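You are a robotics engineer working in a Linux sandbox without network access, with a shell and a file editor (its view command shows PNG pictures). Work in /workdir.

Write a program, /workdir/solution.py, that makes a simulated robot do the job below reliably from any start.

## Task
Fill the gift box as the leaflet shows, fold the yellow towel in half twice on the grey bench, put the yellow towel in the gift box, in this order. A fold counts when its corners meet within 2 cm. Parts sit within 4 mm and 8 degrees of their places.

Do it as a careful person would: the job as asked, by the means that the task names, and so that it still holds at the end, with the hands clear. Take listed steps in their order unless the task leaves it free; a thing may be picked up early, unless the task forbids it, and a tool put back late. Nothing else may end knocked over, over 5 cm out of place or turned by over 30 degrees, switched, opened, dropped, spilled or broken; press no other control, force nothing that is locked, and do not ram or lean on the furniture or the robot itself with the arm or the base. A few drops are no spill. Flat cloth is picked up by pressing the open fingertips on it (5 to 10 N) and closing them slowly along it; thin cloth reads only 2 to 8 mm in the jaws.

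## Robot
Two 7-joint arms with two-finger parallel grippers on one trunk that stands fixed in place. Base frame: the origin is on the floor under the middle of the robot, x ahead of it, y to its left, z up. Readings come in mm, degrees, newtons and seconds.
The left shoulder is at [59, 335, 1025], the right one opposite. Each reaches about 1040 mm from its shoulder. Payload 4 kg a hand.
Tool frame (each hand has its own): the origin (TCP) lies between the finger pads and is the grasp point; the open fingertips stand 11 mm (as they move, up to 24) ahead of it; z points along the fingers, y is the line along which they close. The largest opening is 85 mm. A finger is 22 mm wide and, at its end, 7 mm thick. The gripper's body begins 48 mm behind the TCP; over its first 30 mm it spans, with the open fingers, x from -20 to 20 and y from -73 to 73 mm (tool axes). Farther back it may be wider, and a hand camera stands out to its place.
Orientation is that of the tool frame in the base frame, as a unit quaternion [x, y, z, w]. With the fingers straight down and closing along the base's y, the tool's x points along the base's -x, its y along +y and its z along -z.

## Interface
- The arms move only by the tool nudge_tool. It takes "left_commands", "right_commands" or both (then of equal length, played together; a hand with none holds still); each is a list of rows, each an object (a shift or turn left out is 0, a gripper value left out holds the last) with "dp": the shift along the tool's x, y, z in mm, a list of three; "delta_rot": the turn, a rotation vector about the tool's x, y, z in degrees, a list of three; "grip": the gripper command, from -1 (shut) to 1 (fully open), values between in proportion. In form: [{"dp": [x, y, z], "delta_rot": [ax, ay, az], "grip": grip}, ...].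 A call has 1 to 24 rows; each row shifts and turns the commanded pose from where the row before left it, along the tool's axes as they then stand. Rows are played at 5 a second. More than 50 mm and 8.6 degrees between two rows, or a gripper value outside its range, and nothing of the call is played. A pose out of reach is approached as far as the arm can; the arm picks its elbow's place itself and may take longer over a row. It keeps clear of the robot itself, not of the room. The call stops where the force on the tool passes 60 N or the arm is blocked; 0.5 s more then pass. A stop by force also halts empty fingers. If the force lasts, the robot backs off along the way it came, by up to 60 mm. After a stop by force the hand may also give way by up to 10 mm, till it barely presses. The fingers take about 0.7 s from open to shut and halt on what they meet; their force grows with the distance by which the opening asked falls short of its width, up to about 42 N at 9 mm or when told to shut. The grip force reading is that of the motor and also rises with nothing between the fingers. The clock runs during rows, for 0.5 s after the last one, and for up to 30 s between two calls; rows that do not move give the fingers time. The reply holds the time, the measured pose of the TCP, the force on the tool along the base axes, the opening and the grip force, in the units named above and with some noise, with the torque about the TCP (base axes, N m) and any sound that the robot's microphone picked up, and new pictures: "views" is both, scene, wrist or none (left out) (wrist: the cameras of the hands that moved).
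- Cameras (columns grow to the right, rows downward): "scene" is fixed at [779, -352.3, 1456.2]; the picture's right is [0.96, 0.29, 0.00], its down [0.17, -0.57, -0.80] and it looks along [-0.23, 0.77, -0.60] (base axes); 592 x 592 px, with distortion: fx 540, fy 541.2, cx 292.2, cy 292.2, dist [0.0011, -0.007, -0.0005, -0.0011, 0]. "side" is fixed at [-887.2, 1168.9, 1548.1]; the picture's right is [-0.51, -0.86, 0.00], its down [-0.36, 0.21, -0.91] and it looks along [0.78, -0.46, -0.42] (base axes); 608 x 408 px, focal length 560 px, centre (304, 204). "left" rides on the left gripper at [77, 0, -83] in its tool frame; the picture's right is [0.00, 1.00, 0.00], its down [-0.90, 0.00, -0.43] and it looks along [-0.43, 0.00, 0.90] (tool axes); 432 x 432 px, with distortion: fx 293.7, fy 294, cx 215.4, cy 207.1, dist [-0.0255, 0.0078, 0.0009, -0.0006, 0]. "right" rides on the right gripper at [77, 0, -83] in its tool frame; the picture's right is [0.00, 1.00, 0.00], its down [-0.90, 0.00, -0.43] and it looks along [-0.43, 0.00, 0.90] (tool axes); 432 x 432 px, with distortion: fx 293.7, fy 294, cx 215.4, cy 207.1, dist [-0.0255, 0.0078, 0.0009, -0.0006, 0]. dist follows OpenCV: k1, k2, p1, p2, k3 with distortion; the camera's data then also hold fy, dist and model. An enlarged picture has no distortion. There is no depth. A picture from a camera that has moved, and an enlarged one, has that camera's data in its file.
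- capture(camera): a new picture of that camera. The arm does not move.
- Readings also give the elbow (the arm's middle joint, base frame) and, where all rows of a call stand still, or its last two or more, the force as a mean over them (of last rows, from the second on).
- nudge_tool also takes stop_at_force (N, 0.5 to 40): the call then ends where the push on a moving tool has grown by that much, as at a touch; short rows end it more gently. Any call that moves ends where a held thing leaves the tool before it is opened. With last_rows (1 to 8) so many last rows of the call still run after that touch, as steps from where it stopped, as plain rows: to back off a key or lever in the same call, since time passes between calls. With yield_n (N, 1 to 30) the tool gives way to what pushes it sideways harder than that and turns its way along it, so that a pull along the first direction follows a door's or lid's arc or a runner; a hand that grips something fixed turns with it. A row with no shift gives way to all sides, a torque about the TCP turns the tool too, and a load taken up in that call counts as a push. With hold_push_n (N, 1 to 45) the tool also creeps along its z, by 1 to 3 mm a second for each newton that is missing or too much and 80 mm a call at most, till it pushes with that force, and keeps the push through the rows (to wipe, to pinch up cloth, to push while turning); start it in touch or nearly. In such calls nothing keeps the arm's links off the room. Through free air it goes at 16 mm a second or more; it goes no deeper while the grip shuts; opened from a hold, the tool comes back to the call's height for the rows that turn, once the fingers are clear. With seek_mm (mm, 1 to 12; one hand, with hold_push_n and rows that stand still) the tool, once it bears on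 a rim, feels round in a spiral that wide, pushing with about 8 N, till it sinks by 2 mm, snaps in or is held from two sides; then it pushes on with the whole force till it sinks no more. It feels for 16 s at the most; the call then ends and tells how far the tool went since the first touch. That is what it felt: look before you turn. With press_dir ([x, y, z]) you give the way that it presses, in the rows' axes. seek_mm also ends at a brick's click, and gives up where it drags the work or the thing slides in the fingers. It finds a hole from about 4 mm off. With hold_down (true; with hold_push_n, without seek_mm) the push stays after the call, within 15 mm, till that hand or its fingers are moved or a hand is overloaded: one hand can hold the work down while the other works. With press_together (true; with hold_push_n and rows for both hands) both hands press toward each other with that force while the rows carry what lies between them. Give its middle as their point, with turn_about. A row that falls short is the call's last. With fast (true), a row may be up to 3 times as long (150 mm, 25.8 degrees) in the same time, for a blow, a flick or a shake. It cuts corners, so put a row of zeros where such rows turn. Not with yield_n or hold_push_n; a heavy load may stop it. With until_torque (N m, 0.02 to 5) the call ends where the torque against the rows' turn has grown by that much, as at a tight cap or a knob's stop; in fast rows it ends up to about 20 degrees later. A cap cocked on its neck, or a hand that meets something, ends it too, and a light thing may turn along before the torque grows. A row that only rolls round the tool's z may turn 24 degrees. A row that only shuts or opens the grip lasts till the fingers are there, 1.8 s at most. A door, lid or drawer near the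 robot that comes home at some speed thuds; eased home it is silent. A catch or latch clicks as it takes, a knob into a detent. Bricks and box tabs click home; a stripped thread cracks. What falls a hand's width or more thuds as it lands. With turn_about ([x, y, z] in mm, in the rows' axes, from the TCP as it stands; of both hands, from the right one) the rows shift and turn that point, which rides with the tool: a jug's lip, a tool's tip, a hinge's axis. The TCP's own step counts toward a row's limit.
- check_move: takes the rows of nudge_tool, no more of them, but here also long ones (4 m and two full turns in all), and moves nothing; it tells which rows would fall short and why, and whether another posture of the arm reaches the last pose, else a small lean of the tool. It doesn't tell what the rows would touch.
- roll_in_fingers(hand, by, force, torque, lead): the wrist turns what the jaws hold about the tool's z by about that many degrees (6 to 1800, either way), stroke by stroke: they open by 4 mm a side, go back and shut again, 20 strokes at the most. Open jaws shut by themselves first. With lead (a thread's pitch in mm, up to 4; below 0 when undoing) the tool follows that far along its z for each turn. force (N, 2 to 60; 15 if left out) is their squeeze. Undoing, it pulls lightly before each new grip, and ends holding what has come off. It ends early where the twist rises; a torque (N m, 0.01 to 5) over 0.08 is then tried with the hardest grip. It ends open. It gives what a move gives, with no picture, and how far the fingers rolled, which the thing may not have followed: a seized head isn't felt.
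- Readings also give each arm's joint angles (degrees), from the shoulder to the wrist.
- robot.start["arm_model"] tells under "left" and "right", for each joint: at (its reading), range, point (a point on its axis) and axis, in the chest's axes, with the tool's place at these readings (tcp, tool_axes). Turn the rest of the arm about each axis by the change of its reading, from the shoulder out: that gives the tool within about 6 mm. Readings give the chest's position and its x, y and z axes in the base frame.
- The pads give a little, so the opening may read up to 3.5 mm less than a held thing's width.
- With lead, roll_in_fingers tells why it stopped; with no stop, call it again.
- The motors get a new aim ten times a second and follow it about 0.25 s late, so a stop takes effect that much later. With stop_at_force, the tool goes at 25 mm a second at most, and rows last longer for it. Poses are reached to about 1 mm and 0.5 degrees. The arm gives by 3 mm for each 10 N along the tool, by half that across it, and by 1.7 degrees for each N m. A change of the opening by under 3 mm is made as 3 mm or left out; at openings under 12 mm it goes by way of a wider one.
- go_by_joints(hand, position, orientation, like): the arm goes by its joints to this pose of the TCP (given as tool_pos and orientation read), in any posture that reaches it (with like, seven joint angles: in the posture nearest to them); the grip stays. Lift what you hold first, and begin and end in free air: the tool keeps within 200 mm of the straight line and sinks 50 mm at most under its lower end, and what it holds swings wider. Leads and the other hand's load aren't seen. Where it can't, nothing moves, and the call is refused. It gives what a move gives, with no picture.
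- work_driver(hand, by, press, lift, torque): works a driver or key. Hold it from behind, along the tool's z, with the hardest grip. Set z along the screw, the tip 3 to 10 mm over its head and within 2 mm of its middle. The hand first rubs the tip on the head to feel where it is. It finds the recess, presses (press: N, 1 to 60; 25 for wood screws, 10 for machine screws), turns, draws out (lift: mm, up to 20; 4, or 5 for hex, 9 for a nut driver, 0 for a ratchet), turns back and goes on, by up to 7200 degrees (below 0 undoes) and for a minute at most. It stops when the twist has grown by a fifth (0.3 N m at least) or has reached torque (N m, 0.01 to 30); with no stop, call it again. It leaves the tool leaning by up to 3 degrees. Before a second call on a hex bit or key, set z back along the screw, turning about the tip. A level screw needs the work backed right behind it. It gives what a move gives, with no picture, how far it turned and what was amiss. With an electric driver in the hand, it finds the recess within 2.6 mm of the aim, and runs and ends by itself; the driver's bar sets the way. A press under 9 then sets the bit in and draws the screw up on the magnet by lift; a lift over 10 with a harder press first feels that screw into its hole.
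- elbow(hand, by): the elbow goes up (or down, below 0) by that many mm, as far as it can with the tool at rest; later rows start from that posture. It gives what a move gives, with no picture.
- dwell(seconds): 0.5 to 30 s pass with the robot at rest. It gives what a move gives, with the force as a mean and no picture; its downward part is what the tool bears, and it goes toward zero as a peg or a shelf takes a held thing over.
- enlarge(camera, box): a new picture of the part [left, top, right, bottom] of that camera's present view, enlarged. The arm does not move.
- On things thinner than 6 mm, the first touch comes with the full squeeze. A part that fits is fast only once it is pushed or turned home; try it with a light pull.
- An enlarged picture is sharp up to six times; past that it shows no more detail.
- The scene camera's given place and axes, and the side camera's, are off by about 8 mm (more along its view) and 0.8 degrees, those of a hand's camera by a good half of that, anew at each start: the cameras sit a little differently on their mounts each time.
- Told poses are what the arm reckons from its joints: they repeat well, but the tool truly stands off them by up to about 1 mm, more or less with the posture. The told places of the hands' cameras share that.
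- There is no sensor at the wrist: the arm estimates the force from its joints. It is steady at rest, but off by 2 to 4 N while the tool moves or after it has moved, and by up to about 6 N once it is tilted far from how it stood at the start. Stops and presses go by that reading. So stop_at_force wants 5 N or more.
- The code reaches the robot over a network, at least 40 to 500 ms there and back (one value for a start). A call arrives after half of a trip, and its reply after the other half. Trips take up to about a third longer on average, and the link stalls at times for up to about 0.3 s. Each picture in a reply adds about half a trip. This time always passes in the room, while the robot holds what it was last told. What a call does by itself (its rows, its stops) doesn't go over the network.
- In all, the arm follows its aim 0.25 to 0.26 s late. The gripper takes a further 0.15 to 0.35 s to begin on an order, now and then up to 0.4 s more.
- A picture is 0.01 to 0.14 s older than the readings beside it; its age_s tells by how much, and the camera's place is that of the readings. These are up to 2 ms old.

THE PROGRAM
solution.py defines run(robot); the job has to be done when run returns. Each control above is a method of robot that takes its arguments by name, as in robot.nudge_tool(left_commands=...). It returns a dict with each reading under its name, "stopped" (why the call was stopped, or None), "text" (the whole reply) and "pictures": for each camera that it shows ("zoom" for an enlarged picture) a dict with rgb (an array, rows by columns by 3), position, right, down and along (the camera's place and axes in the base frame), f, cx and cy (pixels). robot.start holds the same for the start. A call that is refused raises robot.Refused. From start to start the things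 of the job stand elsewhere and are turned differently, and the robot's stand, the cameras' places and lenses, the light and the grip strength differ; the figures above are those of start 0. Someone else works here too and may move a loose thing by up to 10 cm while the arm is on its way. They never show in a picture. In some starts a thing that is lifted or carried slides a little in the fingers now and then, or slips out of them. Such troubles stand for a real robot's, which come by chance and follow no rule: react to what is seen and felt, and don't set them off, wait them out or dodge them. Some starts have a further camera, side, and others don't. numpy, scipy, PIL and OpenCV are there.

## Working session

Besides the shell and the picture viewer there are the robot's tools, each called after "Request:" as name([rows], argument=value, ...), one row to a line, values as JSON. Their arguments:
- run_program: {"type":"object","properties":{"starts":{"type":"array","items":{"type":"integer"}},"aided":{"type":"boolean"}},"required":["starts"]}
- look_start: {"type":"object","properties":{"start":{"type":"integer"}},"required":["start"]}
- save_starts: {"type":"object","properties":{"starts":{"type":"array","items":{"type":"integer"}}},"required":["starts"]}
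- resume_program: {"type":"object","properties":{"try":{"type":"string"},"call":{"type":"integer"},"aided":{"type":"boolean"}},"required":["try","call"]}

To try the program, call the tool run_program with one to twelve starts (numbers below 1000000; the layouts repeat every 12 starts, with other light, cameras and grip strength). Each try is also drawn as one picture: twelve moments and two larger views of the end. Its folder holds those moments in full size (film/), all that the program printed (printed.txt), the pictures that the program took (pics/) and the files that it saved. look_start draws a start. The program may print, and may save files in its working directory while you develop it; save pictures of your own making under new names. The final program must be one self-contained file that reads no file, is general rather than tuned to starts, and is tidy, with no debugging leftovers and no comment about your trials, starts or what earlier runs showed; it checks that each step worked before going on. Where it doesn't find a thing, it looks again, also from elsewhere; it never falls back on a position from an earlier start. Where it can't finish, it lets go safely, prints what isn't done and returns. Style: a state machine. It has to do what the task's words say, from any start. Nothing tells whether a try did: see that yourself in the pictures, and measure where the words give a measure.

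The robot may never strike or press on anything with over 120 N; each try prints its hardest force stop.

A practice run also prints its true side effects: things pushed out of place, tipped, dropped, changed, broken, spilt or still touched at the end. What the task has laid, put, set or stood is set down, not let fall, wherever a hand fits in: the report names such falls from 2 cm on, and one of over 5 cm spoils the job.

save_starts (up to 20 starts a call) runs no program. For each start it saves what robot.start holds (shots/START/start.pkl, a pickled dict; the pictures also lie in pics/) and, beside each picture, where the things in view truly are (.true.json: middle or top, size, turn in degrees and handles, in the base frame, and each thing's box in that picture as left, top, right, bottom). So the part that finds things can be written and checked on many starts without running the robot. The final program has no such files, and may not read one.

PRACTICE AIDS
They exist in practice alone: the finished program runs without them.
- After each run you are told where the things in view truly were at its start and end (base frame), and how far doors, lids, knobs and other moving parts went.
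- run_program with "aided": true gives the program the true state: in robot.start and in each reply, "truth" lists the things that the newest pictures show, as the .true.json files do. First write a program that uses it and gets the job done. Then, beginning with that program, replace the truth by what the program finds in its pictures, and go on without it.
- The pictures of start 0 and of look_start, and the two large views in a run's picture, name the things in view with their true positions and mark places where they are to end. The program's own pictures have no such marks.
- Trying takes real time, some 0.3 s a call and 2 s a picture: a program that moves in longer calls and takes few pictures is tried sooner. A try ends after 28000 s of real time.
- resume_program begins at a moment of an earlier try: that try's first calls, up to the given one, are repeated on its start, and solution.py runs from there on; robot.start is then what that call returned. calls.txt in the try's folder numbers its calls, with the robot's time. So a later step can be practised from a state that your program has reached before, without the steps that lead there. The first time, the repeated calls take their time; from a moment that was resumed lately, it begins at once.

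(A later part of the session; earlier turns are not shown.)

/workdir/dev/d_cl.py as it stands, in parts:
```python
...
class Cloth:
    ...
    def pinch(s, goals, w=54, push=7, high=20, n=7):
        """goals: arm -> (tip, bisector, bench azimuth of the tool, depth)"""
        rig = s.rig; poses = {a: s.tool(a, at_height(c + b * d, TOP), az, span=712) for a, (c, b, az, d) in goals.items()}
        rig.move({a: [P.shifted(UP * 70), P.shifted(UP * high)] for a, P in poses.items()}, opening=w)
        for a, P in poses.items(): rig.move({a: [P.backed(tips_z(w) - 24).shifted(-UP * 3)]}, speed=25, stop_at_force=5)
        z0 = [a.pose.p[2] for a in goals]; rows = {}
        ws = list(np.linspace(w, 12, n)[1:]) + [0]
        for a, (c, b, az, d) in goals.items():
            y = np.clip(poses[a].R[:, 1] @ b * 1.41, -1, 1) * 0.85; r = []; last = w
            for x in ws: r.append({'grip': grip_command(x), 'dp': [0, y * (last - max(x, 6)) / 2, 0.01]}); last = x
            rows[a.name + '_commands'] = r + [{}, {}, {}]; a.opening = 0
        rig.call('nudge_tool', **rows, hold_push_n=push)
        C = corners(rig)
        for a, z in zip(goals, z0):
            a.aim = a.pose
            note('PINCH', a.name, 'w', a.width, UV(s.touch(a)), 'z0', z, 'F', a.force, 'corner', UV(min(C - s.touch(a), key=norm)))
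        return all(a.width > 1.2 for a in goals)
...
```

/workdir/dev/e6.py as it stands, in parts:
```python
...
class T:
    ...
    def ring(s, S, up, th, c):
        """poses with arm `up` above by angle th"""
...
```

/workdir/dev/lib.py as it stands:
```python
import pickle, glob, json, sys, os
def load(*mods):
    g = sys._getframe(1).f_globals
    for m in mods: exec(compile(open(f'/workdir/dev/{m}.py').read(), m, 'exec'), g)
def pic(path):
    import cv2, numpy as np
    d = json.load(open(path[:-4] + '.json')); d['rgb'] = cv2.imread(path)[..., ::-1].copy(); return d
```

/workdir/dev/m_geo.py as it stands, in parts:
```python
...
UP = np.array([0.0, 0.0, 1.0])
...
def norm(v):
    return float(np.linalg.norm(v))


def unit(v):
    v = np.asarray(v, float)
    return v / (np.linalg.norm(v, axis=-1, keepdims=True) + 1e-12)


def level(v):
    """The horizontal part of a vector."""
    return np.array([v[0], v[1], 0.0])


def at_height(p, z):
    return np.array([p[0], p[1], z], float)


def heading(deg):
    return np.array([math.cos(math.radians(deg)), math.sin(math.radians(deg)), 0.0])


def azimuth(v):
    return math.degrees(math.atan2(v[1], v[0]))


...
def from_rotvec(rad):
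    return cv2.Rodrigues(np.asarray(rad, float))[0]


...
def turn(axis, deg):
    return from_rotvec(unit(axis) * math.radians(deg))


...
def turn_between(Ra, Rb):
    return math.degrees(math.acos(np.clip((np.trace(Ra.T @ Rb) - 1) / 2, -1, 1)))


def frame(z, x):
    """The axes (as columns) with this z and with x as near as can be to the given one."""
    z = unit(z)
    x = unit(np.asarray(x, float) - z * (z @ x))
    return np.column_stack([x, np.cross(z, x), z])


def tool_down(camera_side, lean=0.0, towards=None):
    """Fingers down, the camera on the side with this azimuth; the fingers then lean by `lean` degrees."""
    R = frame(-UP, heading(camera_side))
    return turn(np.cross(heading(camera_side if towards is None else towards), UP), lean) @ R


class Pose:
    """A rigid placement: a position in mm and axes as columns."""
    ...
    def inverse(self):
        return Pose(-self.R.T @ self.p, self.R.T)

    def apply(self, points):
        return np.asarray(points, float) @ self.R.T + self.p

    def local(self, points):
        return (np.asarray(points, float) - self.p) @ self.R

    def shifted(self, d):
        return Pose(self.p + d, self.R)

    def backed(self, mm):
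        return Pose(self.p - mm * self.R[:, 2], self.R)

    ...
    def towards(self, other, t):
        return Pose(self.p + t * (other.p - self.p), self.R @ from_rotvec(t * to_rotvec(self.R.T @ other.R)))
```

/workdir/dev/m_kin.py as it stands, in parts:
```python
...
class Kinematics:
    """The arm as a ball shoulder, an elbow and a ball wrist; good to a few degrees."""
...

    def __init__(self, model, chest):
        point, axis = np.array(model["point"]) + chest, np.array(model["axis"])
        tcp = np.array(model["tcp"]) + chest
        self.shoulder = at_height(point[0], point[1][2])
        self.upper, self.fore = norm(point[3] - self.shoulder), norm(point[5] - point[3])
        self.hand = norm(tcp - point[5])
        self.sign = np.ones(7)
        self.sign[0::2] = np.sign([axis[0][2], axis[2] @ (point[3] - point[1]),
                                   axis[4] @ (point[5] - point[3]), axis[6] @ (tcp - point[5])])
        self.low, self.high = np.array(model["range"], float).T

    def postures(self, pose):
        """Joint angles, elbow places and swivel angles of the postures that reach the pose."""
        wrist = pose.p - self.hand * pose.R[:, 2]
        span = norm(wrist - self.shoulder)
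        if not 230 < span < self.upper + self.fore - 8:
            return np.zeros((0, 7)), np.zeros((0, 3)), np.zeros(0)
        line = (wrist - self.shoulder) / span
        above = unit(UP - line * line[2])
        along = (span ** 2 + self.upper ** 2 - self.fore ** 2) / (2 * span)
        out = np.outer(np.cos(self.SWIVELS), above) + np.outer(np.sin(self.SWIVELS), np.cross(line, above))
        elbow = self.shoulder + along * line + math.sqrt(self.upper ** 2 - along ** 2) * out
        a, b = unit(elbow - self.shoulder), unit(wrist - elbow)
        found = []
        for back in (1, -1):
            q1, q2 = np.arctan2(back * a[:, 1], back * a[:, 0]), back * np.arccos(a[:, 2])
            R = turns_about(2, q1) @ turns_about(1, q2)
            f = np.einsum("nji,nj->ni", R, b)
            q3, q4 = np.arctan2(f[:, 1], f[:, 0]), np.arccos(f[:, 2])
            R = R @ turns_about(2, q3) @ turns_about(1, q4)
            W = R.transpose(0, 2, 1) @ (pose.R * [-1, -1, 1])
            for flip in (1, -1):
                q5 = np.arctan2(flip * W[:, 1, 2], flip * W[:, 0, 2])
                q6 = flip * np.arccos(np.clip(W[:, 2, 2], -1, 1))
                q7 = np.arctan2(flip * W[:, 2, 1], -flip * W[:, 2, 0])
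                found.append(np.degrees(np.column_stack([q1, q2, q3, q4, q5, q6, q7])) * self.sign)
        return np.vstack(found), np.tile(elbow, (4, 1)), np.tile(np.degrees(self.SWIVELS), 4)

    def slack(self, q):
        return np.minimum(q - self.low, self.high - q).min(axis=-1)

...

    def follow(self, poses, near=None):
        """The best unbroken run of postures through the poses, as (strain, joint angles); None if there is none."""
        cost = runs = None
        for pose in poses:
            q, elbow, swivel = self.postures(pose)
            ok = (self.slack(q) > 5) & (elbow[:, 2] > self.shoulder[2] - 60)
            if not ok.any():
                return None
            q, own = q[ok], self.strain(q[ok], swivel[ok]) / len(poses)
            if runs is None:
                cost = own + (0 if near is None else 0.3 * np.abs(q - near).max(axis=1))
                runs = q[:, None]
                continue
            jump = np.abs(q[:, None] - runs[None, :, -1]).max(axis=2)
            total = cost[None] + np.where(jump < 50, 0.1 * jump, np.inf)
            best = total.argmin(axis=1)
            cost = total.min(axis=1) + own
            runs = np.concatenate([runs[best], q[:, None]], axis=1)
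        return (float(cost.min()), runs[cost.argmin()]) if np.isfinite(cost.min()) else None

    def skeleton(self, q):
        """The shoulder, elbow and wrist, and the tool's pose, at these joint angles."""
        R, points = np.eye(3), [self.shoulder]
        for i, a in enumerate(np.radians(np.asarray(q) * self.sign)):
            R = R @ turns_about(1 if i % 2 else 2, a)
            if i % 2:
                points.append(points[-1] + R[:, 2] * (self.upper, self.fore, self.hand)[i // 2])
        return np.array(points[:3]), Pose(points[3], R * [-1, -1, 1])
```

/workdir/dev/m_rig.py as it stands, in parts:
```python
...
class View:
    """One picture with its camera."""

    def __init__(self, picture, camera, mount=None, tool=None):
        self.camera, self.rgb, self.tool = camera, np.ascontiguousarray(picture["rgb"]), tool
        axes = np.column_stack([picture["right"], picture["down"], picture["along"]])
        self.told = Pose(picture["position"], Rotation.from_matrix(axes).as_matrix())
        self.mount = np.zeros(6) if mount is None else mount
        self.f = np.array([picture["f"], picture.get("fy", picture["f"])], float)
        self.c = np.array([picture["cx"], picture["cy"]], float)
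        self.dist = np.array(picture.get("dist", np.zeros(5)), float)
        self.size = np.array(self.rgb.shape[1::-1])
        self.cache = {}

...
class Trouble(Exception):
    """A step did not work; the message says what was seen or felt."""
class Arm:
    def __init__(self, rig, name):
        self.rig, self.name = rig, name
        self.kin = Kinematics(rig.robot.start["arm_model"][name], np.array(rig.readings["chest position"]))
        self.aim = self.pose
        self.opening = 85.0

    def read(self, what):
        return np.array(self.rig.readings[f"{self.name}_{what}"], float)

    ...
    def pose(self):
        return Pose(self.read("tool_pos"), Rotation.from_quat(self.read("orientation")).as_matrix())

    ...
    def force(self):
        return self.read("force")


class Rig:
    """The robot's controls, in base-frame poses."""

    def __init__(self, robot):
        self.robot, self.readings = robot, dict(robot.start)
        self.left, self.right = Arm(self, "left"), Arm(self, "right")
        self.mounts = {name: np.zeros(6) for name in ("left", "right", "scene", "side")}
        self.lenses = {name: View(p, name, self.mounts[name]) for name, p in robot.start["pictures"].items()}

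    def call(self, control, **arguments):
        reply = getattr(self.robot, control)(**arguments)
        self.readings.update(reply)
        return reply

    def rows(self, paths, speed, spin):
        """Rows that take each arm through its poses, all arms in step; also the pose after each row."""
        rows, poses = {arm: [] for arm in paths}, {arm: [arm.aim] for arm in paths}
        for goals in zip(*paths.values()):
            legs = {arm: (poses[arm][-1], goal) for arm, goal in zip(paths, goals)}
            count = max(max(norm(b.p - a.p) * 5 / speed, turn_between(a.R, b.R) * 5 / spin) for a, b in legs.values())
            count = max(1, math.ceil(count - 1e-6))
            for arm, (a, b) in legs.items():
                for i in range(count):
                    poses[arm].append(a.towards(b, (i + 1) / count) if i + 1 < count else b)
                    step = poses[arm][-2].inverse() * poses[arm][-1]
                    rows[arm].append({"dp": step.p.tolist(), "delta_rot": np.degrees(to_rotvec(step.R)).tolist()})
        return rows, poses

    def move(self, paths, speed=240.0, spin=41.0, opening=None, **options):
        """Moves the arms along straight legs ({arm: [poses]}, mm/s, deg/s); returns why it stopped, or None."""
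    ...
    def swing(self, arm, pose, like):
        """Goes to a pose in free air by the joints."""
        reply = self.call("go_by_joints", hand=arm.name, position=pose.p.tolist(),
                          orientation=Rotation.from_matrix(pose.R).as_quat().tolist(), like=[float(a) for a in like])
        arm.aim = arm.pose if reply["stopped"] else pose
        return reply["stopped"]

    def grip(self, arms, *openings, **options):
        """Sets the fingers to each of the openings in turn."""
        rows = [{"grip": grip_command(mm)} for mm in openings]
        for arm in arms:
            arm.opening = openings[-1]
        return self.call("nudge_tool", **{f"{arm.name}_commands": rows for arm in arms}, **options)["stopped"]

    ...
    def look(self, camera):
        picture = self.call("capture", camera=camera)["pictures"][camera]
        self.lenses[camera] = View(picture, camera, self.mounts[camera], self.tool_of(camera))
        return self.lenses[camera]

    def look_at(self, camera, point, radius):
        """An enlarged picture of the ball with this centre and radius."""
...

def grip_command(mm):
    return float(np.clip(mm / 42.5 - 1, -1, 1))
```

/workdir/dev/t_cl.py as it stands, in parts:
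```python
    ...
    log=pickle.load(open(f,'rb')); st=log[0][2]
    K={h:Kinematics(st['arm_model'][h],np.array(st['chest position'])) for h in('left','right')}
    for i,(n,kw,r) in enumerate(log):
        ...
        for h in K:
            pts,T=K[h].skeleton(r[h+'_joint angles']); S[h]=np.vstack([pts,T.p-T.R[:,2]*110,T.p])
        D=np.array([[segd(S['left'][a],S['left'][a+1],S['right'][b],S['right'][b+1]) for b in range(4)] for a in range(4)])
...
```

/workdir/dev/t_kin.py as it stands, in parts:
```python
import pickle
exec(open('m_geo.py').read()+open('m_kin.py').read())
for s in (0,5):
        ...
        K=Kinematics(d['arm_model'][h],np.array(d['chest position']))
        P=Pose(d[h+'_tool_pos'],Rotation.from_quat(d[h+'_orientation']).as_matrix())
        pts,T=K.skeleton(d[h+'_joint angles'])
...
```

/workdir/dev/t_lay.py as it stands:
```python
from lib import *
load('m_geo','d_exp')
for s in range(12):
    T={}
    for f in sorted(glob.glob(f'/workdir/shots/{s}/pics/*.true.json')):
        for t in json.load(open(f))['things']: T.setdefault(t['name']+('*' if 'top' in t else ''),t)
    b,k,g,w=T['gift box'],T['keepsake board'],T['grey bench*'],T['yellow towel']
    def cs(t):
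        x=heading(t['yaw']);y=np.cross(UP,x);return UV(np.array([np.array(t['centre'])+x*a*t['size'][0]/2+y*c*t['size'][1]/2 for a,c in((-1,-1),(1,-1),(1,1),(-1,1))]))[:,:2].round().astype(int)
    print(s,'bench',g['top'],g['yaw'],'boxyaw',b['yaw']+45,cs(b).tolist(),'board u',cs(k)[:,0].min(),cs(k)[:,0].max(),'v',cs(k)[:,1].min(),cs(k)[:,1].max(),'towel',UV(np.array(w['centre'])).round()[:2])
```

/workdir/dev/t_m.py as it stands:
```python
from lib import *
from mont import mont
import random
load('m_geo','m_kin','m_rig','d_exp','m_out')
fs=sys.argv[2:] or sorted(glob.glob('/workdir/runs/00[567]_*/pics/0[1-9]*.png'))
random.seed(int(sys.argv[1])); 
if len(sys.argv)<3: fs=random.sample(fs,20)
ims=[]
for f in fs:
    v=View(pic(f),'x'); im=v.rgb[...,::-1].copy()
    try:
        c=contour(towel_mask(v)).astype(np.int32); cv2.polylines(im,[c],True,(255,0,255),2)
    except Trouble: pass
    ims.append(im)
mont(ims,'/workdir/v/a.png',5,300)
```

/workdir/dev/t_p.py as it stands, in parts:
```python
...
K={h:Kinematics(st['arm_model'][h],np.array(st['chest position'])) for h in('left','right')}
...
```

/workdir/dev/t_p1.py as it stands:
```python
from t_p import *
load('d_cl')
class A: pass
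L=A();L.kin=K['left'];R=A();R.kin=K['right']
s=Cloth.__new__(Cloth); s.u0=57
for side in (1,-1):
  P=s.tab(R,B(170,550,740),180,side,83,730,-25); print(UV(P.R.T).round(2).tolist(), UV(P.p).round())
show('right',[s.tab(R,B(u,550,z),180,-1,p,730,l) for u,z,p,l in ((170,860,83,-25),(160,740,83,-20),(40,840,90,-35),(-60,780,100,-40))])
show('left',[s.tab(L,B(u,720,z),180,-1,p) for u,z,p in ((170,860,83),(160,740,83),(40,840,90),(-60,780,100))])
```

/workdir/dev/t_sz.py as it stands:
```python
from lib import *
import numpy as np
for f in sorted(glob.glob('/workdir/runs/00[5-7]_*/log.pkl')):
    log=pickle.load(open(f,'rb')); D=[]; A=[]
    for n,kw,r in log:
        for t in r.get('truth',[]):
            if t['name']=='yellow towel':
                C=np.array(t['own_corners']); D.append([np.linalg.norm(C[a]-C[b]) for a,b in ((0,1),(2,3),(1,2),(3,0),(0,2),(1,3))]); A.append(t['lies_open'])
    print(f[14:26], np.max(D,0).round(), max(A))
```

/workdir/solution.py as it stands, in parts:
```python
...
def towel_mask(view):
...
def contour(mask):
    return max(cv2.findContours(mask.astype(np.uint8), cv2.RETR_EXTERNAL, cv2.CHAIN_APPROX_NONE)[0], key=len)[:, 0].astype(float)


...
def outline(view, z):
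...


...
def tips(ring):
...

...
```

View /workdir/v/a.png

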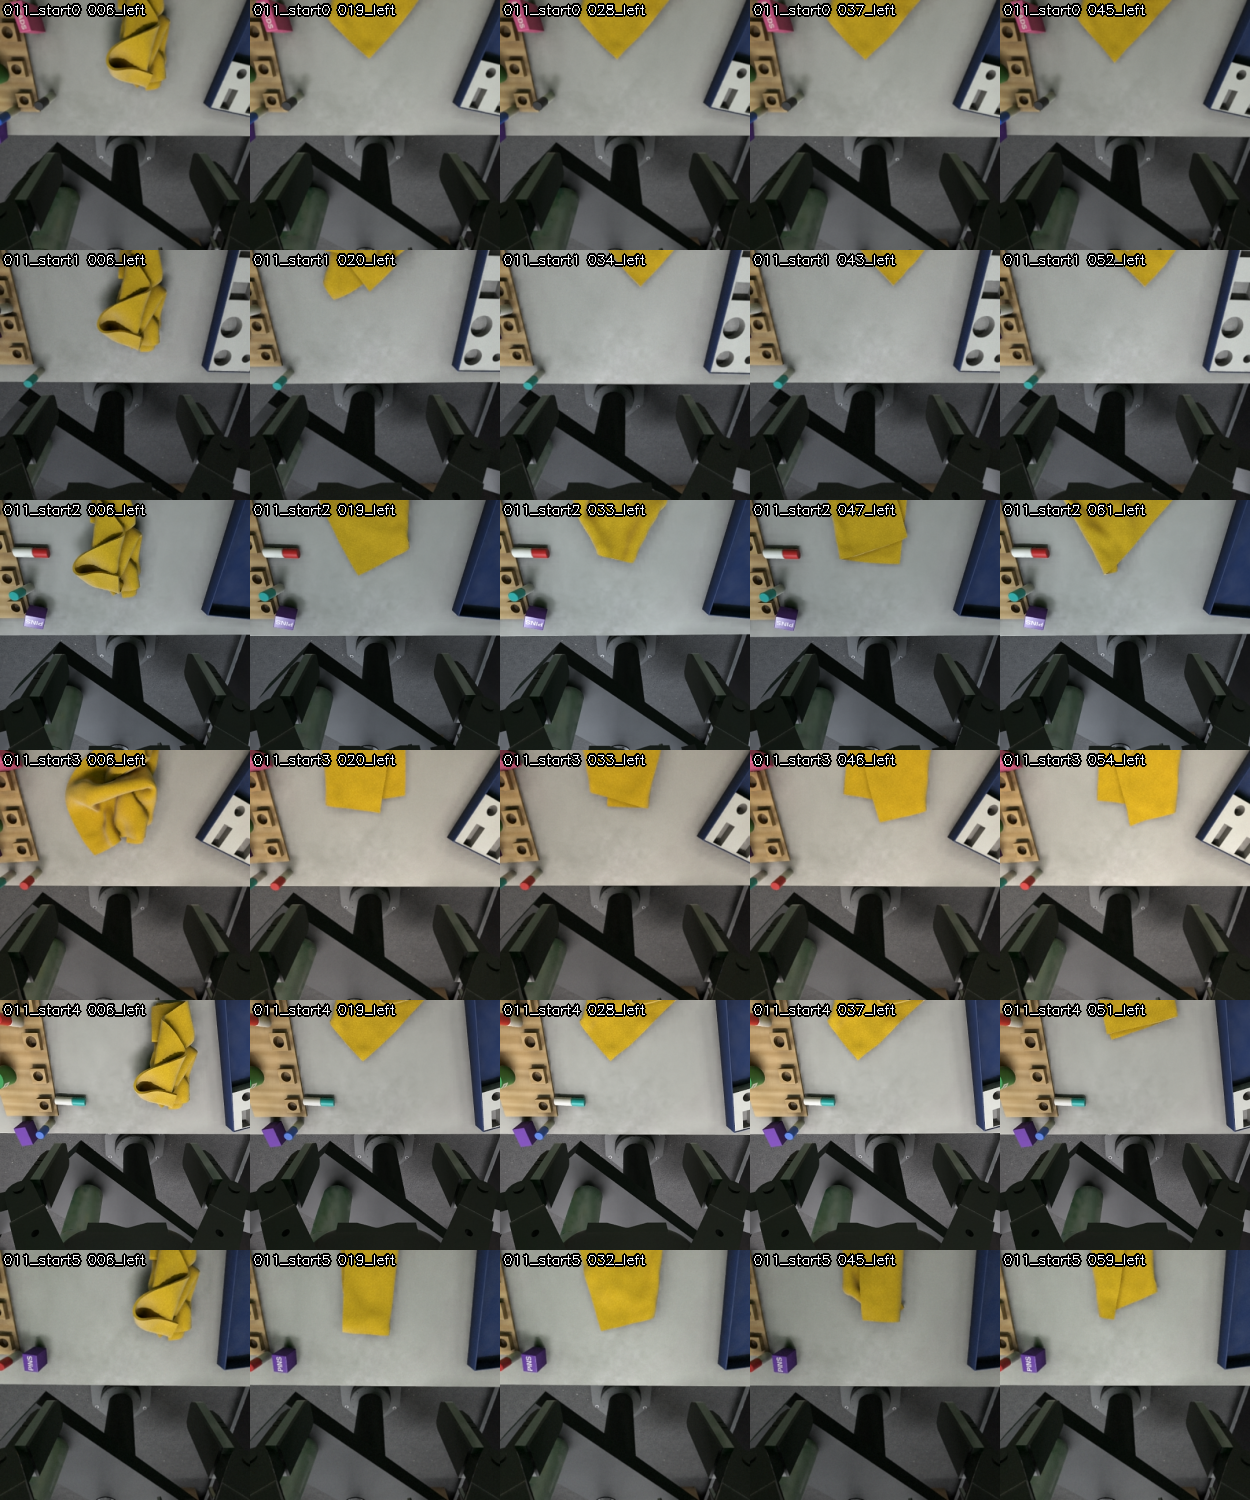

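```bash
cd /workdir; sed -i "s/b,k,g,w=T\['gift box'\],T\['keepsake board'\]/b,k,g,w=T['gift box'],T.get('keepsake board',T['gift box'])/; s/range(12)/range(20)/" dev/t_lay.py; cd dev; python3 t_lay.py; python3 - <<'E'
import pickle
for s in (0,1,2,3,13,17):
    st=pickle.load(open(f'/workdir/shots/{s}/start.pkl','rb')); print(s, st['chest position'], st['chest axes'], st['left_tool_pos'], st['right_tool_pos'], list(st['pictures']))
E
```

```text
0 bench [912.0, 361.0, 740.0] -45.0 boxyaw 78.0 [[442, 534], [502, 817], [238, 873], [178, 590]] board u -334 -204 v 570 840 towel [ 25. 729.]
1 bench [948.0, 325.0, 740.0] -45.0 boxyaw -1.0 [[277, 551], [567, 546], [572, 816], [282, 821]] board u -270 -140 v 555 825 towel [110. 699.]
2 bench [877.0, 396.0, 740.0] -45.0 boxyaw 174.0 [[492, 812], [204, 842], [175, 574], [464, 544]] board u 175 492 v 544 842 towel [-31. 716.]
3 bench [912.0, 361.0, 740.0] -45.0 boxyaw 66.0 [[443, 518], [561, 783], [315, 893], [197, 628]] board u -310 -166 v 566 842 towel [ 35. 728.]
4 bench [877.0, 396.0, 740.0] -45.0 boxyaw 108.0 [[443, 610], [353, 886], [96, 803], [186, 527]] board u -370 -240 v 555 825 towel [ 14. 683.]
5 bench [912.0, 361.0, 740.0] -45.0 boxyaw 189.0 [[499, 874], [213, 828], [255, 562], [541, 607]] board u -345 -197 v 584 863 towel [112. 730.]
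6 bench [912.0, 361.0, 740.0] -45.0 boxyaw 20.0 [[315, 534], [588, 633], [495, 887], [223, 788]] board u -320 -190 v 555 825 towel [ 74. 738.]
7 bench [912.0, 361.0, 740.0] -45.0 boxyaw 66.0 [[489, 520], [607, 785], [361, 895], [243, 630]] board u -312 -163 v 559 838 towel [100. 711.]
8 bench [841.0, 431.0, 740.0] -45.0 boxyaw -1.0 [[201, 582], [491, 577], [495, 847], [205, 852]] board u -427 -297 v 555 825 towel [-56. 770.]
9 bench [948.0, 325.0, 740.0] -45.0 boxyaw 151.0 [[571, 761], [317, 902], [186, 666], [440, 525]] board u -278 -148 v 586 856 towel [ 91. 721.]
10 bench [877.0, 396.0, 740.0] -45.0 boxyaw 90.0 [[537, 596], [537, 886], [267, 886], [267, 596]] board u -379 -240 v 567 841 towel [-28. 716.]
11 bench [912.0, 361.0, 740.0] -45.0 boxyaw -19.0 [[214, 626], [488, 532], [576, 787], [302, 881]] board u -320 -190 v 555 825 towel [ 86. 799.]
12 bench [912.0, 361.0, 740.0] -45.0 boxyaw 78.0 [[442, 534], [502, 817], [238, 873], [178, 590]] board u -334 -204 v 570 840 towel [ 25. 729.]
13 bench [948.0, 325.0, 740.0] -45.0 boxyaw -1.0 [[277, 551], [567, 546], [572, 816], [282, 821]] board u -270 -140 v 555 825 towel [110. 699.]
14 bench [877.0, 396.0, 740.0] -45.0 boxyaw 174.0 [[492, 812], [204, 842], [175, 574], [464, 544]] board u -370 -240 v 555 825 towel [-31. 716.]
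15 bench [912.0, 361.0, 740.0] -45.0 boxyaw 66.0 [[443, 518], [561, 783], [315, 893], [197, 628]] board u -310 -166 v 566 842 towel [ 35. 728.]
16 bench [877.0, 396.0, 740.0] -45.0 boxyaw 108.0 [[443, 610], [353, 886], [96, 803], [186, 527]] board u -370 -240 v 555 825 towel [ 14. 683.]
17 bench [912.0, 361.0, 740.0] -45.0 boxyaw 189.0 [[499, 874], [213, 828], [255, 562], [541, 607]] board u -345 -197 v 584 863 towel [112. 730.]
18 bench [912.0, 361.0, 740.0] -45.0 boxyaw 20.0 [[315, 534], [588, 633], [495, 887], [223, 788]] board u -320 -190 v 555 825 towel [ 74. 738.]
19 bench [912.0, 361.0, 740.0] -45.0 boxyaw 66.0 [[489, 520], [607, 785], [361, 895], [243, 630]] board u -312 -163 v 559 838 towel [100. 711.]
0 [-0.0, -0.1, 1024.8] [[1.0, 0.0, 0.0], [0.0, 1.0, 0.0], [0.0, 0.0, 1.0]] [367.7, 553.6, 1076.8] [374.7, 31.6, 1054.3] ['scene', 'right', 'left', 'side']
1 [-0.1, -0.0, 1024.8] [[1.0, 0.0, 0.0], [0.0, 1.0, 0.0], [0.0, 0.0, 1.0]] [460.2, 594.7, 1071.3] [369.8, 69.3, 965.1] ['scene', 'right', 'left', 'side']
2 [-0.1, -0.1, 1024.8] [[1.0, 0.0, 0.0], [0.0, 1.0, 0.0], [0.0, 0.0, 1.0]] [402.4, 430.2, 1094.4] [371.3, 62.0, 1079.9] ['scene', 'right', 'left', 'side']
3 [-0.1, -0.0, 1024.9] [[1.0, 0.0, 0.0], [0.0, 1.0, 0.0], [0.0, 0.0, 1.0]] [363.9, 510.6, 1055.2] [376.1, 4.5, 1002.7] ['scene', 'right', 'left', 'side']
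13 [0.0, -0.1, 1024.9] [[1.0, 0.0, 0.0], [0.0, 1.0, 0.0], [0.0, 0.0, 1.0]] [374.2, 525.1, 1010.7] [372.9, 53.9, 1016.7] ['scene', 'right', 'left', 'side']
17 [-0.2, 0.1, 1024.8] [[1.0, 0.0, 0.0], [0.0, 1.0, 0.0], [0.0, 0.0, 1.0]] [166.9, 662.7, 1065.1] [375.4, 19.2, 1037.1] ['scene', 'right', 'left', 'side']
```

```bash
cd /workdir; mkdir -p old && cp -r dev old/dev_ctx3 && cd dev && rm -f e?.py e1?.py e_.py base0.py t_cl.py t_kin.py t_m.py t_p1.py t_sz.py d_cl.py
python3 - <<'E'
s=open('m_kin.py').read()
s=s.replace('''    def __init__(self, model, chest):
        point, axis = np.array(model["point"]) + chest, np.array(model["axis"])
        tcp = np.array(model["tcp"]) + chest
''','''    def __init__(self, model, chest):
        point, axis, tcp = chest.apply(model["point"]), np.array(model["axis"]) @ chest.R.T, chest.apply(model["tcp"])
        self.facing = chest.R
''')
s=s.replace('''        a, b = unit(elbow - self.shoulder), unit(wrist - elbow)
''','''        a, b = unit(elbow - self.shoulder) @ self.facing, unit(wrist - elbow) @ self.facing
''')
s=s.replace("W = R.transpose(0, 2, 1) @ (pose.R * [-1, -1, 1])","W = R.transpose(0, 2, 1) @ self.facing.T @ (pose.R * [-1, -1, 1])")
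s=s.replace("R, points = np.eye(3), [self.shoulder]","R, points = self.facing, [self.shoulder]")
s=s.replace('''    def postures(self, pose):''','''    def span(self, pose):
        """How far the wrist is from the shoulder."""
        return norm(pose.backed(self.hand).p - self.shoulder)

    def postures(self, pose):''')
s=s.replace('''    def follow(self, poses, near=None):
        """The best unbroken run of postures through the poses, as (strain, joint angles); None if there is none."""''','''    def follow(self, poses, near=None, bound=False):
        """The best unbroken run of postures through the poses, as (strain, joint angles); None if there is none.

        It begins preferably near the given joint angles or, if `bound`, right at them."""''')
s=s.replace('''                cost = own + (0 if near is None else 0.3 * np.abs(q - near).max(axis=1))
''','''                jump = 0.0 if near is None else np.abs(q - near).max(axis=1)
                cost = own + np.where(bound & (jump > 35), np.inf, 0.3 * jump)
''')
open('m_kin.py','w').write(s)

s=open('m_rig.py').read()
s=s.replace('''    def __init__(self, picture, camera, mount=None, tool=None):''','''    def __init__(self, picture, camera, base, mount, tool=None):''')
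s=s.replace('''self.told = Pose(picture["position"], Rotation.from_matrix(axes).as_matrix())
        self.mount = np.zeros(6) if mount is None else mount''','''self.told, self.mount = base * Pose(picture["position"], Rotation.from_matrix(axes).as_matrix()), mount''')
s=s.replace('''Kinematics(rig.robot.start["arm_model"][name], np.array(rig.readings["chest position"]))''','''Kinematics(rig.robot.start["arm_model"][name], rig.base * Pose(rig.readings["chest position"]))''')
s=s.replace('''return Pose(self.read("tool_pos"), Rot''','''return self.rig.base * Pose(self.read("tool_pos"), Rot''')
s=s.replace('''return self.read("force")''','''return self.rig.base.R @ self.read("force")''')
s=s.replace('''    """The robot's controls, in base-frame poses."""

    def __init__(self, robot):
        self.robot, self.readings = robot, dict(robot.start)
''','''    """The robot's controls in the bench's frame: x along its front edge, y away from the robot, z up from its top."""

    def __init__(self, robot, bench):
        self.robot, self.readings, self.base = robot, dict(robot.start), bench.inverse()
''')
s=s.replace("View(p, name, self.mounts[name])","View(p, name, self.base, self.mounts[name])")
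s=s.replace("View(picture, camera, self.mounts[camera]","View(picture, camera, self.base, self.mounts[camera]")
s=s.replace('''        reply = self.call("go_by_joints", hand=arm.name, position=pose.p.tolist(),
                          orientation=Rotation.from_matrix(pose.R).as_quat().tolist(), like=[float(a) for a in like])
        arm.aim = arm.pose if reply["stopped"] else pose
        return reply["stopped"]
''','''        told = self.base.inverse() * pose
        reply = self.call("go_by_joints", hand=arm.name, position=told.p.tolist(),
                          orientation=Rotation.from_matrix(told.R).as_quat().tolist(), like=[float(a) for a in like])
        arm.aim = arm.pose if reply["stopped"] else pose
        return reply["stopped"]

    def go(self, paths, **options):
        """A move that has to come to its end."""
        why = self.move(paths, **options)
        if why:
            raise Trouble(f"a move was cut short ({why})")

    def travel(self, arm, goal, then=(), opening=None):
        """Goes through free air to the goal, in a posture from which the poses after it can be followed."""
        ahead = densely([goal, *then])
        best = arm.kin.follow(ahead, arm.joints)
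        if best is None:
            raise Trouble(f"the {arm.name} arm cannot reach the place")
        straight = arm.kin.follow(densely([arm.aim, goal]) + ahead[1:], arm.joints, bound=True)
        if straight and np.abs(straight[1][-1] - best[1][-1]).max() < 60:
            if not self.move({arm: [goal]}, opening=opening):
                return
        if self.swing(arm, goal, best[1][0]):
            raise Trouble(f"the {arm.name} arm was stopped on its way")
        if opening is not None and opening != arm.opening:
            self.grip([arm], opening)
''')
s=s.replace('''def grip_command(mm):''','''def densely(poses):
    """The path through the poses, in steps that the arm's postures can be followed along."""
    path = [poses[0]]
    for a, b in zip(poses, poses[1:]):
        count = math.ceil(max(norm(b.p - a.p) / 70, turn_between(a.R, b.R) / 18, 0.5))
        path += [a.towards(b, (i + 1) / count) for i in range(count)]
    return path


def grip_command(mm):''')
open('m_rig.py','w').write(s)
E
cat > d_exp.py <<'E'

BENCH = Pose(510 * heading(45) + 740 * UP, turn(UP, -45))
def truth(rig, name, key='centre'):
    for t in rig.readings.get('truth', []):
        if t['name'] == name and key in t: return t
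def corners(rig):
    t = truth(rig, 'yellow towel')
    return None if t is None else rig.base.apply(t['own_corners'])
def near_corner(rig, p):
    C = corners(rig)
    if C is None: return None
    i = int(np.argmin(np.linalg.norm(C - p, axis=1))); return f'c{i}{(C[i] - p).round().astype(int).tolist()}'
def true_rect(rig, t):
    P = rig.base * Pose(t.get('centre', t.get('top')), turn(UP, t['yaw']))
    return P.apply([[a * t['size'][0] / 2, b * t['size'][1] / 2, 0] for a, b in ((-1, -1), (1, -1), (1, 1), (-1, 1))])
def true_middle(rig):
    b = true_rect(rig, truth(rig, 'gift box'))[:, 0].min(); k = truth(rig, 'keepsake board')
    k = true_rect(rig, k)[:, 0].max() if k else b - 410
    return max((b + k) / 2, b - 200)
E
cat > m_cloth.py <<'E'


# ---------------------------------------------------------------- handling the towel

SHORT, LONG = 280.0, 420.0
ALONG, AWAY = heading(0), heading(90)


def finger_reach(opening):
    """How far the fingertips stand ahead of the tool's origin."""
    return 24 - 13 * (opening / 85) ** 2.6


def fingertip(R):
    """The lowest edge of the shut fingertips, in the tool's frame."""
    return np.array([np.clip(-63 * R[2, 0], -11, 11), 0.0, 24.0])


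def touching(arm, touch, R, about=None, span=706.0):
    """The pose with the fingertips at `touch`, leaned from R about the axis no more than the arm's reach demands."""
    about = np.cross(level(touch - arm.kin.shoulder), UP) if about is None else about
    for lean in sorted(range(-85, 86), key=abs):
        leaned = turn(about, lean) @ R
        pose = Pose(touch - leaned @ fingertip(leaned), leaned)
        if leaned[2, 2] < 0 and 285 < arm.kin.span(pose) < span:
            return pose
    raise Trouble(f"the {arm.name} hand cannot reach the towel")


class Pinch:
    """Where and how a hand takes up cloth: the pose at the touch, the opening, and its drift per mm of closing."""

    def __init__(self, pose, opening, drift=np.zeros(3)):
        self.pose, self.opening, self.drift = pose, opening, drift

    @classmethod
    def at_corner(cls, arm, corner, inward, camera_side):
        R = tool_down(camera_side)
        pose = touching(arm, at_height(corner + 16 * inward, 0), R, R[:, 1], 712)
        return cls(pose, 48.0, R[:, 1] * np.clip(1.41 * R[:, 1] @ inward, -1, 1) * 0.42)


class Cloth:
    """Both hands' work on the towel, in the free lane between the board and the box."""

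    def __init__(self, rig, middle):
        self.rig, self.left, self.right, self.middle = rig, rig.left, rig.right, middle

    def spot(self, x, y, z):
        return np.array([self.middle + x, y, z], float)

    def grasp(self, arm):
        return arm.aim.apply(fingertip(arm.aim.R))

    def holding(self, *arms):
        if any(arm.width < 1.3 for arm in arms):
            raise Trouble("the towel slipped from the fingers")

    def stand_by(self):
        """The right hand waits before the bench and looks along its top."""
        pose = Pose(self.spot(130, -120, 70), tool_down(112, 98))
        if norm(self.right.aim.p - pose.p) > 5:
            self.rig.travel(self.right, pose.shifted(90 * UP), [pose], opening=85.0)
            self.rig.go({self.right: [pose]})

    def survey(self, x=0.0, y=110.0, z=4.0):
        self.rig.travel(self.left, Pose(self.spot(x, y, 300), tool_down(90, 18)), opening=85.0)
        return outline(self.rig.look("left"), z)

    def pinch(self, pinches, push=7.0, clear=18.0):
        rig = self.rig
        for arm, pinch in pinches.items():
            rig.travel(arm, pinch.pose.shifted((clear + 60) * UP), [pinch.pose], opening=pinch.opening)
        rig.go({arm: [pinch.pose.shifted(clear * UP)] for arm, pinch in pinches.items()})
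        rows = {}
        for arm, pinch in pinches.items():
            rig.move({arm: [pinch.pose.backed(finger_reach(pinch.opening) - 24).shifted(-3 * UP)]}, speed=25, stop_at_force=5)
            openings = [*np.linspace(pinch.opening, 12, 7), 0.0]
            rows[f"{arm.name}_commands"] = [
                {"grip": grip_command(b), "dp": (pinch.pose.R.T @ pinch.drift * (a - max(b, 6)) + [0, 0, 0.01]).tolist()}
                for a, b in zip(openings, openings[1:])] + [{}] * 3
        rig.call("nudge_tool", **rows, hold_push_n=push)
        for arm in pinches:
            arm.aim, arm.opening = arm.pose, 0.0
            note('PINCH', arm.name, 'w', arm.width, self.grasp(arm).round(), near_corner(rig, self.grasp(arm)))  #D
        self.holding(*pinches)

    def let_go(self, *arms):
        self.rig.grip(arms, 50.0)
        self.rig.move({arm: [arm.aim.shifted(90 * UP)] for arm in arms})

    def one_hand(self, way, speed=200.0):
        """The left hand carries what it holds through (x, y, z, lean)."""
        self.rig.go({self.left: [touching(self.left, self.spot(x, y, z), tool_down(80, lean)) for x, y, z, lean in way]}, speed=speed)
        self.holding(self.left)

    def two_hands(self, left_x, right_x, way, speed=180.0):
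        """Both hands carry the towel through (y, z, left lean, right lean), their cameras facing one another."""
        left = [touching(self.left, self.spot(left_x, y, z), tool_down(0, lean, 90), ALONG, 710) for y, z, lean, _ in way]
        right = [touching(self.right, self.spot(right_x, y, z), tool_down(180, lean, 90), ALONG, 710) for y, z, _, lean in way]
        self.rig.go({self.left: left, self.right: right}, speed=speed)
        self.holding(self.left, self.right)

    def hanging_length(self):
        """How far the towel hangs down from the left hand, as the right hand's camera sees it."""
        top, view = self.grasp(self.left), self.rig.look("right")
        ahead = unit(level(top - view.pose.p))
        try:
            rays = view.rays(contour(towel_mask(view)))
        except Trouble:
            return None
        return top[2] - view.pose.p[2] - (rays[:, 2] / np.abs(rays @ ahead)).min() * ((top - view.pose.p) @ ahead)

    def lift_and_trail(self):
        """Lifts the pinched towel clear and lays its lowest end towards the robot; returns its hanging length."""
        self.rig.go({self.left: [self.left.aim.shifted(120 * UP)]})
        self.one_hand([(0, 110, 330, 15), (0, 80, 535, 30)])
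        length = self.hanging_length()
        if length is None or length < 370:
            self.one_hand([(0, 80, 400, 20)])
            length = self.hanging_length() or 200.0
        note('HANG', length, 'true', self.grasp(self.left)[2] - corners(self.rig)[:, 2].min(), near_corner(self.rig, self.grasp(self.left)))  #D
        length = min(length, 500.0)
        self.one_hand([(0, 30, length + 15, 25), (0, 80, length - 15, 22), (0, 150, length - 55, 18), (0, 260, length - 130, 15)], 150.0)
        return length

    def pile_up(self):
        self.one_hand([(0, 300, max(self.grasp(self.left)[2] - 110, 60), 10), (0, 295, 55, 10)])
        self.let_go(self.left)

    def take_with_left(self, tip):
        self.pinch({self.left: Pinch.at_corner(self.left, tip.p, tip.inward, np.clip(azimuth(tip.inward) % 360, 40, 140))})

    def take_heap(self, ring):
        middle = ring.mean(axis=0)
        touch = at_height((middle + ring[np.argmin(ring[:, 1])]) / 2, 0)
        R = tool_down(90)
        self.pinch({self.left: Pinch(touching(self.left, touch, R, R[:, 1]), 40.0)}, clear=60.0)

    def take_far_corner(self):
        """With one corner held up in the left hand, the right hand takes the opposite one from the bench."""
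        self.rig.travel(self.right, Pose(self.spot(40, -10, 170), tool_down(105, 35)), opening=85.0)
        foot = level(self.grasp(self.left))
        found = [t for t in tips(outline(self.rig.look("right"), 4.0)) if t.p[1] < foot[1] - 70]
        note('TIPS', [(t.p[:2].round().tolist(), round(t.flaw, 1), round(t.angle), near_corner(self.rig, t.p)) for t in found])  #D
        if not found:
            raise Trouble("no corner of the towel lies free")
        tip = min(found, key=lambda t: 12 * min(t.flaw, 4) - norm(level(t.p) - foot))
        self.pinch({self.right: Pinch.at_corner(self.right, tip.p, tip.inward, np.clip(azimuth(tip.inward), 95, 120))})

    def spread(self, width):
        """Stretches the towel between the hands, lays its hanging corners towards the robot and frees the left hand."""
        self.rig.go({self.right: [self.right.aim.shifted(50 * UP)]})
        self.two_hands(160 - width, 160, [(110, 330, 0, 45)])
        note('STRETCHED', corners(self.rig).round(), self.left.force, self.right.force); self.rig.look_at('scene', self.spot(-60, 100, 180), 330)  #D
        self.two_hands(160 - width, 160, [(55, 255, 0, 40), (110, 215, 0, 45), (250, 125, 0, 55)], 150.0)
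        self.rig.go({self.left: [touching(self.left, self.spot(max(200 - width, -210), 260, 45), tool_down(0))]}, speed=150.0)
        self.let_go(self.left)

    def take_next_corner(self):
        """The left hand takes the corner that shares a short hem with the one in the right hand, or else the cleanest."""
        held = self.grasp(self.right)
        found = [t for t in tips(self.survey(-30)) if t.p[1] < held[1] - 60]
        note('TIPS', [(t.p[:2].round().tolist(), round(t.flaw, 1), round(t.angle), round(norm(t.p - held)), near_corner(self.rig, t.p)) for t in found], near_corner(self.rig, held))  #D
        if not found:
            raise Trouble("no corner of the towel lies free")
        tip = min(found, key=lambda t: min(t.flaw, 5) + 2.5 * (norm(t.p - held) > SHORT + 10))
        self.take_with_left(tip)
        return norm(tip.p - held)

    def lay_flat(self):
        """Wipes the towel, held by a short hem, over the bench's edge and lays it down with the other hem in front."""
        half = SHORT / 2 - 14
        self.rig.go({self.left: [self.left.aim.shifted(50 * UP)]})
        self.two_hands(-half, half, [(150, 220, 0, 45), (30, 440, 15, 45), (-60, 440, 15, 40)])
        note('HUNG', corners(self.rig).round(), self.left.force, self.right.force); self.rig.look_at('scene', self.spot(0, -60, 230), 280)  #D
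        self.two_hands(-half, half, [(-60, 290, 10, 25), (90, 245, 15, 35), (210, 225, 20, 55), (270, 160, 15, 65),
                                     (260, 110, 5, 65), (180, 35, 0, 45)], 150.0)
        self.let_go(self.left, self.right)
E
cat > e20.py <<'E'
def run(robot):
    rig = Rig(robot, BENCH); s = Cloth(rig, true_middle(rig)); note('MIDDLE', s.middle)
    s.stand_by(); s.take_heap(s.survey(z=15))
    for i in range(5):
        n = s.lift_and_trail()
        if n > 465: break
        s.pile_up()
        for k in range(2):
            found = tips(s.survey())
            note('TIPS', [(t.p[:2].round().tolist(), round(t.flaw, 1), round(t.angle), near_corner(rig, t.p)) for t in found if t.p[1] < 200])
            try: s.take_with_left(min(found, key=lambda t: min(t.flaw, 4) * 15 + t.p[1])); break
            except Trouble as e: note('TROUBLE', e); s.let_go(s.left)
    s.take_far_corner(); d = 450
    for i in range(3):
        s.spread(d); d = s.take_next_corner()
        if d < SHORT + 10: break
        d = 380
    s.lay_flat(); s.stand_by(); s.survey(); note('FLAT', corners(rig).round())
E
cat > mk <<'E'
#!/bin/sh
cd /workdir/dev; cat m_geo.py m_kin.py m_rig.py d_exp.py "$@" d_rec.py > ../solution.py; python3 -m py_compile ../solution.py; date
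E
cat > fake.py <<'E'
"""kinematic stand-in for the robot: checks that the arms can follow the rows"""
from lib import *
load('m_geo','m_kin','m_rig','d_exp','m_out','m_cloth')
def note(*a): pass
class Fake:
    class Refused(Exception): pass
    def __init__(s,n):
        s.start=pickle.load(open(f'/workdir/shots/{n}/start.pkl','rb')); s.r={k:v for k,v in s.start.items()}
        s.r['truth']=json.load(open(f'/workdir/shots/{n}/pics/000_scene.true.json'))['things']; s.start['truth']=s.r['truth']
        s.K={h:Kinematics(s.start['arm_model'][h],Pose(s.start['chest position'])) for h in('left','right')}
        s.P={h:Pose(s.r[h+'_tool_pos'],Rotation.from_quat(s.r[h+'_orientation']).as_matrix()) for h in s.K}; s.t=0; s.tag=''
    def put(s,h,P,q):
        s.P[h]=P; s.r[h+'_tool_pos']=P.p; s.r[h+'_orientation']=Rotation.from_matrix(P.R).as_quat(); s.r[h+'_joint angles']=q; s.r[h+'_width']=5
    def gap(s):
        A,Bb=[np.vstack([k[0],k[1].backed(60).p]) for k in (s.K[h].skeleton(s.r[h+'_joint angles']) for h in('left','right'))]
        f=lambda X:np.vstack([np.linspace(X[i],X[i+1],12) for i in range(3)])
        return np.linalg.norm(f(A)[:,None]-f(Bb)[None],axis=2).min()
    def nudge_tool(s,left_commands=None,right_commands=None,**kw):
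        runs={}
        for h,rows in(('left',left_commands),('right',right_commands)):
            if not rows: continue
            ps=[s.P[h]]
            for r in rows: ps.append(ps[-1]*Pose(r.get('dp',[0,0,0]),from_rotvec(np.radians(r.get('delta_rot',[0,0,0])))))
            f=s.K[h].follow(ps,np.array(s.r[h+'_joint angles']),True)
            if f is None: print('  FAIL',s.tag,h,BENCH.local(ps[-1].p).round(),[int(s.K[h].follow([p]) is not None) for p in ps],np.round(s.r[h+'_joint angles'])); f=(0,[s.K[h].follow([ps[-1]])[1][0]]*len(ps))
            runs[h]=(ps,f[1]); 
        g=1e9;sl=1e9
        for i in range(len(ps)):
            for h,(p,q) in runs.items(): s.put(h,p[i],q[i]); sl=min(sl,s.K[h].slack(q[i]))
            g=min(g,s.gap())
        s.t+=len(ps)*.2+.6
        if g<125 or sl<10: print('  tight',s.tag,'gap',round(g),'slack',round(sl),{h:(BENCH.local(s.P[h].p).round().tolist(),np.round(s.r[h+'_joint angles']).tolist()) for h in runs})
        return dict(s.r,stopped=None)
    def go_by_joints(s,hand,position,orientation,like):
        print('  swing',s.tag,hand,BENCH.local(position).round(),np.round(like)); s.t+=4
        s.put(hand,Pose(position,Rotation.from_quat(orientation).as_matrix()),np.array(like)); return dict(s.r,stopped=None)
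E
cat > t_f.py <<'E'
from fake import *
class T: 
    def __init__(s,p,a): s.p=np.array(p,float); s.inward=heading(a)
for n in (4,0,1):
    f=Fake(n); rig=Rig(f,BENCH); s=Cloth(rig,true_middle(rig)); print(n,s.middle)
    rig.look=lambda c:None; rig.look_at=lambda *a:None
    s.hanging_length=lambda:490
    def sv(x=0,y=110): rig.travel(s.left,Pose(s.spot(x,y,300),tool_down(90,18)))
    f.tag='stand'; s.stand_by(); sv(); f.tag='heap'; s.take_heap(np.array([s.spot(60,200,0)])); f.tag='lift'; s.lift_and_trail(); s.pile_up(); sv()
    f.tag='tip'; s.take_with_left(T(s.spot(0,70,0),80)); s.lift_and_trail()
    f.tag='right'; rig.travel(s.right,Pose(s.spot(40,-10,170),tool_down(105,35))); s.pinch({s.right:Pinch.at_corner(s.right,s.spot(0,100,0),heading(90),95)})
    f.tag='spread'; s.spread(450); sv(-30); f.tag='D'; s.take_with_left(T(s.spot(15,70,0),100)); f.tag='flat'; s.lay_flat(); s.stand_by(); sv(); print(f.t)
E
python3 t_f.py
```

```text
4 -72.13126986212498
  tight stand gap 308 slack 10 {'right': ([58.0, -120.0, 160.0], [42.0, 76.0, -27.0, 124.0, 21.0, -107.0, 31.0])}
  tight stand gap 308 slack 10 {'right': ([58.0, -120.0, 70.0], [31.0, 96.0, -37.0, 115.0, 37.0, -100.0, 47.0])}
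  tight flat gap 260 slack 7 {'right': ([58.0, -120.0, 160.0], [49.0, 74.0, -18.0, 124.0, 15.0, -110.0, 22.0])}
  tight flat gap 308 slack 7 {'right': ([58.0, -120.0, 70.0], [31.0, 96.0, -37.0, 115.0, 37.0, -100.0, 47.0])}
102.39999999999999
0 -13.243221574416935
102.6
1 76.93007804535682
102.6
```

```bash
cd /workdir; sed -i 's/Pose(self.spot(130, -120, 70), tool_down(112, 98))/Pose(self.spot(130, -110, 80), tool_down(112, 86))/' dev/m_cloth.py; (cd dev; python3 t_f.py); dev/mk m_out.py m_cloth.py e20.py
```

```text
4 -72.13126986212498
101.99999999999999
0 -13.243221574416935
102.19999999999999
1 76.93007804535682
102.19999999999999
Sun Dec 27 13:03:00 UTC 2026
```

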